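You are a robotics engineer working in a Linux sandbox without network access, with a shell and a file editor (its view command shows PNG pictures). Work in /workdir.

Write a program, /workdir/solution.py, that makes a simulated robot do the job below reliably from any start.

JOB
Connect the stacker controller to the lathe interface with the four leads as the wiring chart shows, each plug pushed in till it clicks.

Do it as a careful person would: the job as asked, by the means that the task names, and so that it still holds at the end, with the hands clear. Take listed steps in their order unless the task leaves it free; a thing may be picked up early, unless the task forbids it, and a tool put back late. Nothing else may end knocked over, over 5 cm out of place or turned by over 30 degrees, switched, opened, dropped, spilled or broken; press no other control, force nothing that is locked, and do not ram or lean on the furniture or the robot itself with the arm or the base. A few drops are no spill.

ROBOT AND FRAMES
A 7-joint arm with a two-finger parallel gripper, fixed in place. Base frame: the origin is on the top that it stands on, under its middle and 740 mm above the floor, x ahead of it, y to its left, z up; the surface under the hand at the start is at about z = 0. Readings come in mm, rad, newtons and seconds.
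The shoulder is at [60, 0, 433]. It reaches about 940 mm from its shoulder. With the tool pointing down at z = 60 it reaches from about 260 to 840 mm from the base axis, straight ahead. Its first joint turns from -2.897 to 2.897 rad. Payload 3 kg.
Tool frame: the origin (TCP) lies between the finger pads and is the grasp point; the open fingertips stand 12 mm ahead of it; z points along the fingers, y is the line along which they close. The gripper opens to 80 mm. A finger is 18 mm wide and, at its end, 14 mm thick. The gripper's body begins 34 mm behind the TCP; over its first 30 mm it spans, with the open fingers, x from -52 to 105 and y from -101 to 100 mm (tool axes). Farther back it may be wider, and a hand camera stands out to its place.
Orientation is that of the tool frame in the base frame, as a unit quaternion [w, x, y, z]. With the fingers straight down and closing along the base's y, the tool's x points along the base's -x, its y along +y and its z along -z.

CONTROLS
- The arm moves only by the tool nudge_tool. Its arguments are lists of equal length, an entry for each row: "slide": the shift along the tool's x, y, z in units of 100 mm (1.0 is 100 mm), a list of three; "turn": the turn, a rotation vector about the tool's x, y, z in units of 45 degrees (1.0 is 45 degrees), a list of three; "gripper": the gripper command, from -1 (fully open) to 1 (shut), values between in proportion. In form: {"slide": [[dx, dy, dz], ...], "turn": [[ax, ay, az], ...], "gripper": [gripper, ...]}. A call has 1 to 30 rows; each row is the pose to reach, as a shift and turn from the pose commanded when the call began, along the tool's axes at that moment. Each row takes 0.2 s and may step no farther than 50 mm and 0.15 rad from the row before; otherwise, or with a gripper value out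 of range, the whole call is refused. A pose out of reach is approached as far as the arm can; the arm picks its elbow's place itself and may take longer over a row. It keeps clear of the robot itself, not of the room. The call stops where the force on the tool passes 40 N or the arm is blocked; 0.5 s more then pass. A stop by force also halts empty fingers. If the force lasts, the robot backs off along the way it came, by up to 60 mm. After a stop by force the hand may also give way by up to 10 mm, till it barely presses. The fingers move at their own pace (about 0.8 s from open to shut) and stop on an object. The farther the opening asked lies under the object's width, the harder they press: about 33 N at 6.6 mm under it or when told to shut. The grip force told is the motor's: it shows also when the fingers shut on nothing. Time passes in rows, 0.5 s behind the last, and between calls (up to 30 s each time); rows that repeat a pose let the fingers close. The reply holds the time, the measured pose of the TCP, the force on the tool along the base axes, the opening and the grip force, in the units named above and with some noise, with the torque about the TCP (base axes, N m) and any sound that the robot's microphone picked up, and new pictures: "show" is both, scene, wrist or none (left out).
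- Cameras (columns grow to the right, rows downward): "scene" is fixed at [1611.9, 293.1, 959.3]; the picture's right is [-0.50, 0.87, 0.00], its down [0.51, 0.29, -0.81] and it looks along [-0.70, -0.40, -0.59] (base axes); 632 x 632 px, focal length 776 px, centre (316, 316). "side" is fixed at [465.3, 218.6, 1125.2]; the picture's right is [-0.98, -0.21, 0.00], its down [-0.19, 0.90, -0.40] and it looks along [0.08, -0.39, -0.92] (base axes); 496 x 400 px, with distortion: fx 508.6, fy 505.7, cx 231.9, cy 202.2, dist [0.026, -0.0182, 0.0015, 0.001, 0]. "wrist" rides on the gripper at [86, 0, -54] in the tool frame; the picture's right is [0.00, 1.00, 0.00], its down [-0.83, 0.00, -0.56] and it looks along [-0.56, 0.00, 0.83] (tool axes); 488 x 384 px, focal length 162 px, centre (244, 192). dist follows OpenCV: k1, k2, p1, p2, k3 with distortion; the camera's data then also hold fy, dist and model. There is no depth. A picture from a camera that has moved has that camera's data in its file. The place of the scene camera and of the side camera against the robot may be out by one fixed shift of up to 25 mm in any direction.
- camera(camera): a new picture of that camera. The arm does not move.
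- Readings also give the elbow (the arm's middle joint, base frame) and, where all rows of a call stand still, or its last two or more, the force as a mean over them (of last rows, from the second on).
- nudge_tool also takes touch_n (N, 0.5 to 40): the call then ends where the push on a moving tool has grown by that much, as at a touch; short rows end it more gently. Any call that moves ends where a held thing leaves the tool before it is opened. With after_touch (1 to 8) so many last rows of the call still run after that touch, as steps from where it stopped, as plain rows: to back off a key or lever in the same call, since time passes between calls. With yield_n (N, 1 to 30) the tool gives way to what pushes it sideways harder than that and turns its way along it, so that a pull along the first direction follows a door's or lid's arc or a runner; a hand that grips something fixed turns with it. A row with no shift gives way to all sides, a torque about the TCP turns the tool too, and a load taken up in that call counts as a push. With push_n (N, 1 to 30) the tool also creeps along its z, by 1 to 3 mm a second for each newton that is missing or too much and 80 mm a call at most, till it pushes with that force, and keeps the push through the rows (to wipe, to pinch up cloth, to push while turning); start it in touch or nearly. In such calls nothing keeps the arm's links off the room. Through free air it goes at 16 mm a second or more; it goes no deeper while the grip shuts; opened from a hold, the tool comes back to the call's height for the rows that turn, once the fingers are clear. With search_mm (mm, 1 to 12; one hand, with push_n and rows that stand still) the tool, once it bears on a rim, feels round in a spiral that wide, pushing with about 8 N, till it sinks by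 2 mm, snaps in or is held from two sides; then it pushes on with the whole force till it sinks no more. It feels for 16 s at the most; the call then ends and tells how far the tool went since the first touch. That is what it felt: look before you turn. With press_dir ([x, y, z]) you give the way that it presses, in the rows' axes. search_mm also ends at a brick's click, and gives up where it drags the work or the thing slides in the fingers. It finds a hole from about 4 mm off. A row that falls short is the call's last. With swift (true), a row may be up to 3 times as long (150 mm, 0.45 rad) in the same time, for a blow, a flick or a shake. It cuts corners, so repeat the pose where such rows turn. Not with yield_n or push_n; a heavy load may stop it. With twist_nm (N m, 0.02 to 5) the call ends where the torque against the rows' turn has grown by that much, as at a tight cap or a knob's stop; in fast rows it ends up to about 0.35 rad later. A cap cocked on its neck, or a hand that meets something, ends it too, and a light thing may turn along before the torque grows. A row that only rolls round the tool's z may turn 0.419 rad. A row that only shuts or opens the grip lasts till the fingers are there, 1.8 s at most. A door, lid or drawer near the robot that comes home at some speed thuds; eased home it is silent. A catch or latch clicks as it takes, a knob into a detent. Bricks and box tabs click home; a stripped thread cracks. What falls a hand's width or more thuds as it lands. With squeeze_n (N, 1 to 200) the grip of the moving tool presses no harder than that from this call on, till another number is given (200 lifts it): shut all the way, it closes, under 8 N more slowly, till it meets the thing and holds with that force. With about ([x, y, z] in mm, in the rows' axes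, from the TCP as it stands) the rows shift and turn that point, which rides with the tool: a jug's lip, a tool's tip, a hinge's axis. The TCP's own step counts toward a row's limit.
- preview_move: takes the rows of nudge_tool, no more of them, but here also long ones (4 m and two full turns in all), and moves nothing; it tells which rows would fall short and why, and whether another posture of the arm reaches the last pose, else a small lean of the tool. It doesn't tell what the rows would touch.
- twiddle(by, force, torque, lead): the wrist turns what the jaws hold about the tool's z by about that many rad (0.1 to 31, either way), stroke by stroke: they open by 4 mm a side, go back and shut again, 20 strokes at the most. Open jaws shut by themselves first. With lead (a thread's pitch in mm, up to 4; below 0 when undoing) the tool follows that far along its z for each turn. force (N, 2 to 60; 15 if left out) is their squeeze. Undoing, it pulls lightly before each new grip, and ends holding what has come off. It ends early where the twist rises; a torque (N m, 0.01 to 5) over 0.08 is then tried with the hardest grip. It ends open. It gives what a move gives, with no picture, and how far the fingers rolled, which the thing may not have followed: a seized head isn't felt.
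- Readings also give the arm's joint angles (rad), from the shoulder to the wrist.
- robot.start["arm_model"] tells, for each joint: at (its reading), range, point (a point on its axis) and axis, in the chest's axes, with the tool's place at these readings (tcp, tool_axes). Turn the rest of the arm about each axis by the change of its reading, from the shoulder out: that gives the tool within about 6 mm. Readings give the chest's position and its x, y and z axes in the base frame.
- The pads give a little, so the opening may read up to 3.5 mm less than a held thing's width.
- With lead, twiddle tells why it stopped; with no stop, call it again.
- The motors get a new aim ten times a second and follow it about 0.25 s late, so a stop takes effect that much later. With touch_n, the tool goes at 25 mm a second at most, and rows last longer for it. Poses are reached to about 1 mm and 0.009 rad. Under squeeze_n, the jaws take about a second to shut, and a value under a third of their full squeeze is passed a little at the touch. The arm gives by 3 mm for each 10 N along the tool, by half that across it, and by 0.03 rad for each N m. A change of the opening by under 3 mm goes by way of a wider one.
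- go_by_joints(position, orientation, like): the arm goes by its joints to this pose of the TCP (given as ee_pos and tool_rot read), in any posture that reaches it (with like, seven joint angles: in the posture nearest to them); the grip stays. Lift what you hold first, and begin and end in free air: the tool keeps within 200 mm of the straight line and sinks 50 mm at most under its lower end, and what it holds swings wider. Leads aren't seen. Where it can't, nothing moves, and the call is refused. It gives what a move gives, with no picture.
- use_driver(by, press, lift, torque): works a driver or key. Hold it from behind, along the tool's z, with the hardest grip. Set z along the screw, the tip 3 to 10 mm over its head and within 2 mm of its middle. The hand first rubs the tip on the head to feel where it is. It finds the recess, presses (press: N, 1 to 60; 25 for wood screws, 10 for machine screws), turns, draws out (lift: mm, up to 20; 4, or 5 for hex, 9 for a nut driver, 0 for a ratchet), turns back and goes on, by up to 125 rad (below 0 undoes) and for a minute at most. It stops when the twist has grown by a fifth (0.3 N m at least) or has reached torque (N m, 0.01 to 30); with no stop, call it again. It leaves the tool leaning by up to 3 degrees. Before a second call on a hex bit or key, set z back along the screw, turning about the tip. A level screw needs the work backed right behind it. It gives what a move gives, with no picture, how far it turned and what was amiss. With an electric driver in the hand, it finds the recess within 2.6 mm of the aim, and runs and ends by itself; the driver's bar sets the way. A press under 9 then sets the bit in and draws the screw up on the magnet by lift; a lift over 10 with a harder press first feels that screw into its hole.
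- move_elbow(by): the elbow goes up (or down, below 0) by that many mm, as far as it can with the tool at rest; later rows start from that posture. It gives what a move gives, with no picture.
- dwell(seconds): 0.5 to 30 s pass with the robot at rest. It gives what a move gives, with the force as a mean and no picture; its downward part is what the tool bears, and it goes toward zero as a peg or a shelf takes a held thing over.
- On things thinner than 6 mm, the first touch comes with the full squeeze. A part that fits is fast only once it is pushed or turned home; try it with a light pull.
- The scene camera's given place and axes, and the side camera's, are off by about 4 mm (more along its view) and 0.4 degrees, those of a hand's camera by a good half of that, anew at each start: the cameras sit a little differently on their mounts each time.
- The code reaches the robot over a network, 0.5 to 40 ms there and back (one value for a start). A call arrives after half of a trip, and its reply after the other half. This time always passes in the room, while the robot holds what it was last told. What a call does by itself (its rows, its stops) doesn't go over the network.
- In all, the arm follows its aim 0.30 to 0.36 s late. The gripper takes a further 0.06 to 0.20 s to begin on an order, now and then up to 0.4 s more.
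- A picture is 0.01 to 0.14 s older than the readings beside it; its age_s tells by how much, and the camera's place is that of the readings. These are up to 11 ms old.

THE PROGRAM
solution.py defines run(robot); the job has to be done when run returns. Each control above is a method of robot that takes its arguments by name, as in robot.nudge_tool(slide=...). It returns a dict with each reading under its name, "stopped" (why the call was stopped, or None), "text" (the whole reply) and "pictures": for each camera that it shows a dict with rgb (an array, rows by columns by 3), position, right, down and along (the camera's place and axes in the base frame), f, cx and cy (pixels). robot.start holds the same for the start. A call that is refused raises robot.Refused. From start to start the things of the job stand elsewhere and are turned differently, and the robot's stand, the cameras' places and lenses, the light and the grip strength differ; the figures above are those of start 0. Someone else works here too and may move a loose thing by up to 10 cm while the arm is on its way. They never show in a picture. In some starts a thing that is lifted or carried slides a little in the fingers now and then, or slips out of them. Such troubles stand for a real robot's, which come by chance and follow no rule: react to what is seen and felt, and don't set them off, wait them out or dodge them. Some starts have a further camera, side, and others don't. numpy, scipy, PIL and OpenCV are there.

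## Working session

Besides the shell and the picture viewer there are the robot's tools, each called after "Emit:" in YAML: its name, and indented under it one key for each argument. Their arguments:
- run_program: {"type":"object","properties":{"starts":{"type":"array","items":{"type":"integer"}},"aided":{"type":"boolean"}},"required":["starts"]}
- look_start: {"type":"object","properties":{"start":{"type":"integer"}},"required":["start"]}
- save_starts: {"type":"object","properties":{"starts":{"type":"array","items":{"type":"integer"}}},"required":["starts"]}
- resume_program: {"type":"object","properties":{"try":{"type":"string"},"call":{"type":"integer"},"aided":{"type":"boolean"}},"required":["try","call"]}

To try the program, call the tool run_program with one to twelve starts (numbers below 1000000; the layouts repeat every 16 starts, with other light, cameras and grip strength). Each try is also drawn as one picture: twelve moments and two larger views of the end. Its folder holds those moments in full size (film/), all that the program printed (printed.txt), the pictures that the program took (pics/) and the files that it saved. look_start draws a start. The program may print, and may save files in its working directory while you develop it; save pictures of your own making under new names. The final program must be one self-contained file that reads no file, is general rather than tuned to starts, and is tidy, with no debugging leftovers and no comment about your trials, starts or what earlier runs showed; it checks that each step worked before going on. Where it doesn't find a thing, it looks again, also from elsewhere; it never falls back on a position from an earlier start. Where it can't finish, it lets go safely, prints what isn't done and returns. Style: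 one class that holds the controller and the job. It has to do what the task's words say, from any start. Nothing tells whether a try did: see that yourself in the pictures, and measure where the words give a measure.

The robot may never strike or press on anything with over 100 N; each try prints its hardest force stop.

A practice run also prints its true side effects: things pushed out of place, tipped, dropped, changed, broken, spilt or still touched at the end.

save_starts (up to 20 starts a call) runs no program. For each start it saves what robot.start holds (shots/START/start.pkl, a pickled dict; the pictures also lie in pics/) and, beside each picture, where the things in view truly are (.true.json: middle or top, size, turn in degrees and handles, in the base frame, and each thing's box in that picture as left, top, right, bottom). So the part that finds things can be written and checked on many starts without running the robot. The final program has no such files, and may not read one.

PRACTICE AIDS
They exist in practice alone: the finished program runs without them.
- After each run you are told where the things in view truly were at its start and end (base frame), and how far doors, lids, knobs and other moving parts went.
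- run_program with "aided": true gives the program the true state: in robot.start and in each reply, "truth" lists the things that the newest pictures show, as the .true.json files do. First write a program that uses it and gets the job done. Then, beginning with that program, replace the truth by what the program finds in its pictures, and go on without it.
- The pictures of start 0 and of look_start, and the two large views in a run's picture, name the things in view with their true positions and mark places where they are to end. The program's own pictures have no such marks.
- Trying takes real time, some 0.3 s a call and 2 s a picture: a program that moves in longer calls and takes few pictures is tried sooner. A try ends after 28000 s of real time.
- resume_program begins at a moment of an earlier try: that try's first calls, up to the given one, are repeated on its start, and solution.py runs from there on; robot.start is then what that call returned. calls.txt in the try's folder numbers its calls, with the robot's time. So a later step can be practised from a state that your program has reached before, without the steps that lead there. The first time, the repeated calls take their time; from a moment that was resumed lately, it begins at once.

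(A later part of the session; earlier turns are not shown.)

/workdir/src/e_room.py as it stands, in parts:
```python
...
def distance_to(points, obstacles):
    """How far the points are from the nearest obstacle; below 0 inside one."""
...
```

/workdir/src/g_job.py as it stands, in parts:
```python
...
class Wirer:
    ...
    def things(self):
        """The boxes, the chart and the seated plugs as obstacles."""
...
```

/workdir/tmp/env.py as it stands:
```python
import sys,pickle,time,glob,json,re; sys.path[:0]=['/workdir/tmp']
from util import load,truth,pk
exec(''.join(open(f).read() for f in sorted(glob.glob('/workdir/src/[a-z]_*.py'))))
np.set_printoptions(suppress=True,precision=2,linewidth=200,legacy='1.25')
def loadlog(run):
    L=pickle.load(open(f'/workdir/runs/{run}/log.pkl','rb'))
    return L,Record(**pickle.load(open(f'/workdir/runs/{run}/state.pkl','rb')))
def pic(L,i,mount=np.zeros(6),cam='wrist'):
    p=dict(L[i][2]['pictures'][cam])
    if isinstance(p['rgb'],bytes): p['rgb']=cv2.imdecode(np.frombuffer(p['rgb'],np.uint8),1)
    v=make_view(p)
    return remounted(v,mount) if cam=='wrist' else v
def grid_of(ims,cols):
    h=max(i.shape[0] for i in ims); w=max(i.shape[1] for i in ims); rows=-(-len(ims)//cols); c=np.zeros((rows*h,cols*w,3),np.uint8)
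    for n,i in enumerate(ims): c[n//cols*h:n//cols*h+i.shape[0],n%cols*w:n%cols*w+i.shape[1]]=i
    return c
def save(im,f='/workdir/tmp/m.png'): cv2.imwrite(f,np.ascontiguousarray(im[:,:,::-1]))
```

View /workdir/tmp/m.png

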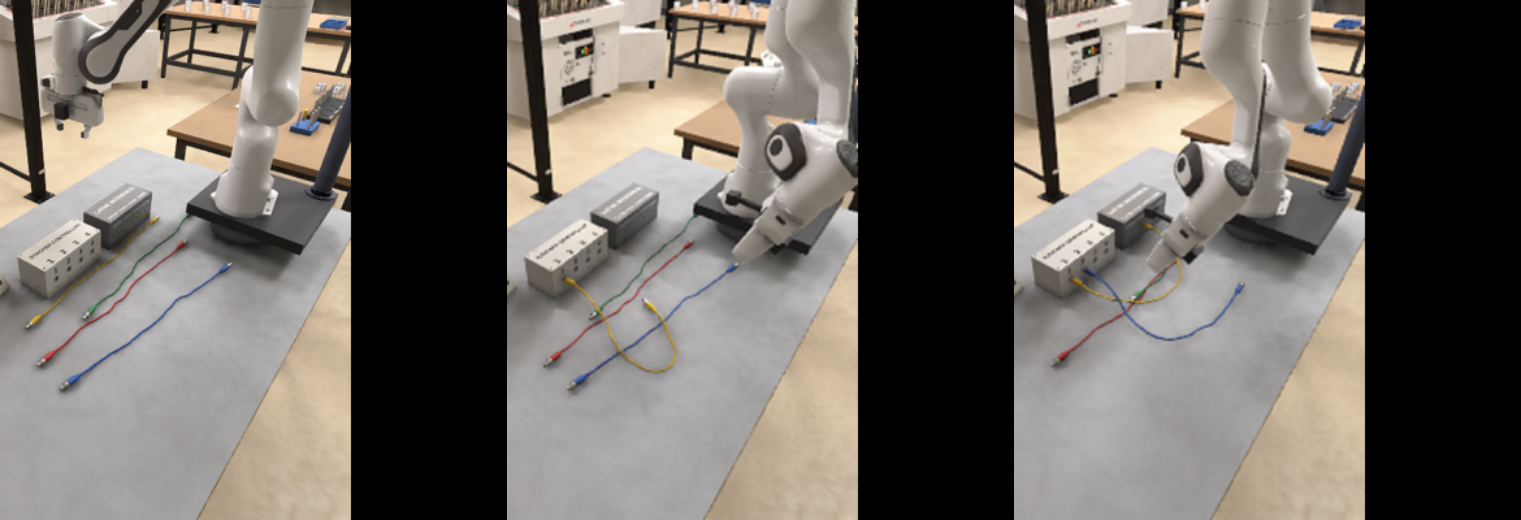

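```bash
cd /workdir && cat > tmp/t1.py <<'EOF'
exec(open('/workdir/tmp/env.py').read())
def chain(arm,joints):
    turn, shift, points, axes = np.eye(3), np.zeros(3), [], []
    for point, axis, own in zip(arm.points, arm.axes, Rotation.from_rotvec(arm.axes * (joints - arm.at)[:, None]).as_matrix()):
        points.append(turn @ point + shift); axes.append(turn @ axis); turn = turn @ own; shift = points[-1] - turn @ point
    return np.array(points),np.array(axes)
for r in sorted(glob.glob('/workdir/runs/018_*')+glob.glob('/workdir/runs/015_*')):
    L,S=loadlog(r.split('/')[-1]); w=Wirer.__new__(Wirer); w.__dict__.update(vars(S)); w.ports=[]; obs=w.things()
    rows=[]
    for i,(n,k,o) in enumerate(L):
        if 'ee_pos' in o:
            P,A=chain(S.arm,np.array(o['joint angles'])); c=P[4]
            pts=np.array([c,c+80*A[5],c-80*A[5],P[3]+0.6*(c-P[3]),P[3]])
            rows.append((i,*distance_to(pts,obs).round(0),pts[:,2].min().round(0),'BLK' if 'blocked' in str(o.get('stopped')) else ''))
    print(r[-7:],[min(rows,key=lambda x:x[k]) for k in (1,2,3)],[x for x in rows if x[-1]])
EOF
python3 tmp/t1.py; grep -h "blocked" runs/018_start15/log.txt | head -1 | cut -c100-; python3 - <<'EOF'
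exec(open('/workdir/tmp/env.py').read())
L,S=loadlog('018_start15'); print(L[44][2]['text']); 
EOF
```

```text
_start0 [(103, 149.0, 217.0, 97.0, 222.0, 353.0, 156.0, ''), (34, 182.0, 178.0, 196.0, 331.0, 553.0, 260.0, ''), (103, 149.0, 217.0, 97.0, 222.0, 353.0, 156.0, '')] []
_start1 [(222, 178.0, 195.0, 192.0, 330.0, 556.0, 229.0, ''), (41, 184.0, 179.0, 194.0, 336.0, 564.0, 269.0, ''), (166, 201.0, 276.0, 130.0, 290.0, 464.0, 163.0, '')] []
_start5 [(25, 91.0, 158.0, 65.0, 171.0, 296.0, 164.0, ''), (163, 107.0, 75.0, 142.0, 239.0, 440.0, 170.0, ''), (25, 91.0, 158.0, 65.0, 171.0, 296.0, 164.0, '')] []
_start9 [(62, 124.0, 172.0, 111.0, 229.0, 397.0, 154.0, ''), (119, 145.0, 111.0, 180.0, 263.0, 450.0, 171.0, ''), (198, 164.0, 234.0, 108.0, 236.0, 369.0, 156.0, '')] []
start10 [(49, 123.0, 173.0, 104.0, 200.0, 332.0, 153.0, ''), (49, 123.0, 173.0, 104.0, 200.0, 332.0, 153.0, ''), (49, 123.0, 173.0, 104.0, 200.0, 332.0, 153.0, '')] []
start11 [(98, 133.0, 185.0, 107.0, 209.0, 345.0, 153.0, ''), (232, 141.0, 168.0, 132.0, 242.0, 419.0, 155.0, ''), (98, 133.0, 185.0, 107.0, 209.0, 345.0, 153.0, '')] []
start12 [(40, 135.0, 208.0, 78.0, 218.0, 365.0, 165.0, ''), (128, 189.0, 169.0, 212.0, 308.0, 498.0, 189.0, ''), (40, 135.0, 208.0, 78.0, 218.0, 365.0, 165.0, '')] []
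start13 [(30, 125.0, 199.0, 65.0, 204.0, 338.0, 160.0, ''), (77, 184.0, 179.0, 195.0, 335.0, 562.0, 265.0, ''), (30, 125.0, 199.0, 65.0, 204.0, 338.0, 160.0, '')] []
start14 [(185, 114.0, 181.0, 74.0, 196.0, 336.0, 161.0, ''), (136, 128.0, 94.0, 162.0, 251.0, 438.0, 172.0, ''), (185, 114.0, 181.0, 74.0, 196.0, 336.0, 161.0, '')] []
start15 [(43, 55.0, 124.0, 45.0, 140.0, 272.0, 130.0, ''), (44, 55.0, 123.0, 47.0, 141.0, 273.0, 131.0, 'BLK'), (28, 58.0, 131.0, 32.0, 143.0, 278.0, 132.0, '')] [(44, 55.0, 123.0, 47.0, 141.0, 273.0, 131.0, 'BLK')]
_start2 [(120, 146.0, 211.0, 98.0, 245.0, 423.0, 158.0, ''), (28, 174.0, 161.0, 217.0, 299.0, 518.0, 233.0, ''), (119, 147.0, 211.0, 98.0, 245.0, 423.0, 158.0, '')] []
_start3 [(63, 78.0, 139.0, 65.0, 183.0, 342.0, 165.0, ''), (63, 78.0, 139.0, 65.0, 183.0, 342.0, 165.0, ''), (62, 79.0, 140.0, 65.0, 183.0, 342.0, 165.0, '')] []
_start4 [(61, 100.0, 165.0, 75.0, 210.0, 385.0, 161.0, ''), (61, 100.0, 165.0, 75.0, 210.0, 385.0, 161.0, ''), (61, 100.0, 165.0, 75.0, 210.0, 385.0, 161.0, '')] []
_start6 [(47, 90.0, 139.0, 91.0, 188.0, 339.0, 154.0, ''), (47, 90.0, 139.0, 91.0, 188.0, 339.0, 154.0, ''), (47, 90.0, 139.0, 91.0, 188.0, 339.0, 154.0, '')] []
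_start7 [(52, 102.0, 171.0, 65.0, 207.0, 383.0, 164.0, ''), (352, 122.0, 90.0, 156.0, 243.0, 443.0, 175.0, ''), (52, 102.0, 171.0, 65.0, 207.0, 383.0, 164.0, '')] []
_start8 [(45, 134.0, 207.0, 76.0, 255.0, 468.0, 166.0, ''), (90, 169.0, 155.0, 214.0, 300.0, 524.0, 221.0, ''), (45, 134.0, 207.0, 76.0, 255.0, 468.0, 166.0, '')] []
0.2 -3. ]  stopped in row 1: the arm was blocked (hand on something outside); the
t: 93.7
ee_pos: [786.8, 403.4, 19.8]
tool_rot: [-0.096, 0.903, 0.303, 0.289]
ft_force: [0.0, -0.4, 0.6]
mean force: [0.01, -0.39, 0.14]
torque: [0.0, 0.03, 0.0]
opening: 13.2
grip_force: 25.2
joint angles: [0.209, 1.628, 0.522, 0.792, -0.853, 0.239, -2.971]
elbow: [354.5, 104.7, 342.8]
joints allow a turn about the tool's z of: [5.934, -0.698]
the wrist leant on something, up to 33 N
chest position: [0.0, 0.0, 433.1]
chest axes: [[1.0, 0.0, 0.0], [0.0, 1.0, 0.0], [0.0, 0.0, 1.0]]
stops so far: 1
stopped in row 1: the arm was blocked (hand on something outside); the commanded pose is now the measured one
```

```bash
cd /workdir && cat > tmp/odd.py <<'EOF'
exec(open('/workdir/tmp/env.py').read())
from collections import Counter
known=('t:','ee_pos','tool_rot','ft_force','mean force','torque','opening','grip_force','joint angles','elbow:','joints allow','chest ','stops so far')
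C={}
for r in sorted(x for a in sys.argv[1:] for x in glob.glob(f'/workdir/runs/{a}*')):
    L,S=loadlog(r.split('/')[-1])
    for i,(n,k,o) in enumerate(L):
        if n in ('start','camera'): continue
        for l in o.get('text','').split('\n'):
            if not l.startswith(known): C.setdefault(re.sub(r'[-\d.]+','#',l)[:150],[]).append(r.split('/')[-1].replace('_start','/')+':%d'%i)
for k,v in C.items(): print(len(v),k,v[:6])
EOF
python3 tmp/odd.py 015 018
```

```text
120 heard: snap ['015/0:33', '015/0:54', '015/0:73', '015/0:92', '015/0:111', '015/0:150']
7 the tool went since the first touch: [#, #, #] ['015/0:91', '015/5:238', '018/11:119', '018/2:104', '018/2:170', '018/2:227']
6 stopped in row #: it sank and bears again, or is held from two sides; the commanded pose is now the measured one ['015/0:91', '015/5:238', '018/11:119', '018/2:104', '018/2:170', '018/2:250']
3 stopped in row #: the held thing left the tool; the commanded pose is now the measured one ['015/0:126', '018/12:29', '018/15:31']
12 stopped in row #: the force on the tool changed by as much as was asked; the commanded pose now lies on the row's line, as far along as the tool got ['015/0:140', '015/1:30', '015/1:57', '015/5:165', '018/12:26', '018/12:61']
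1 heard: pop ['015/5:168']
2 the wrist leant on something, up to # N ['018/15:43', '018/15:44']
1 stopped in row #: the arm was blocked (hand on something outside); the commanded pose is now the measured one ['018/15:44']
```

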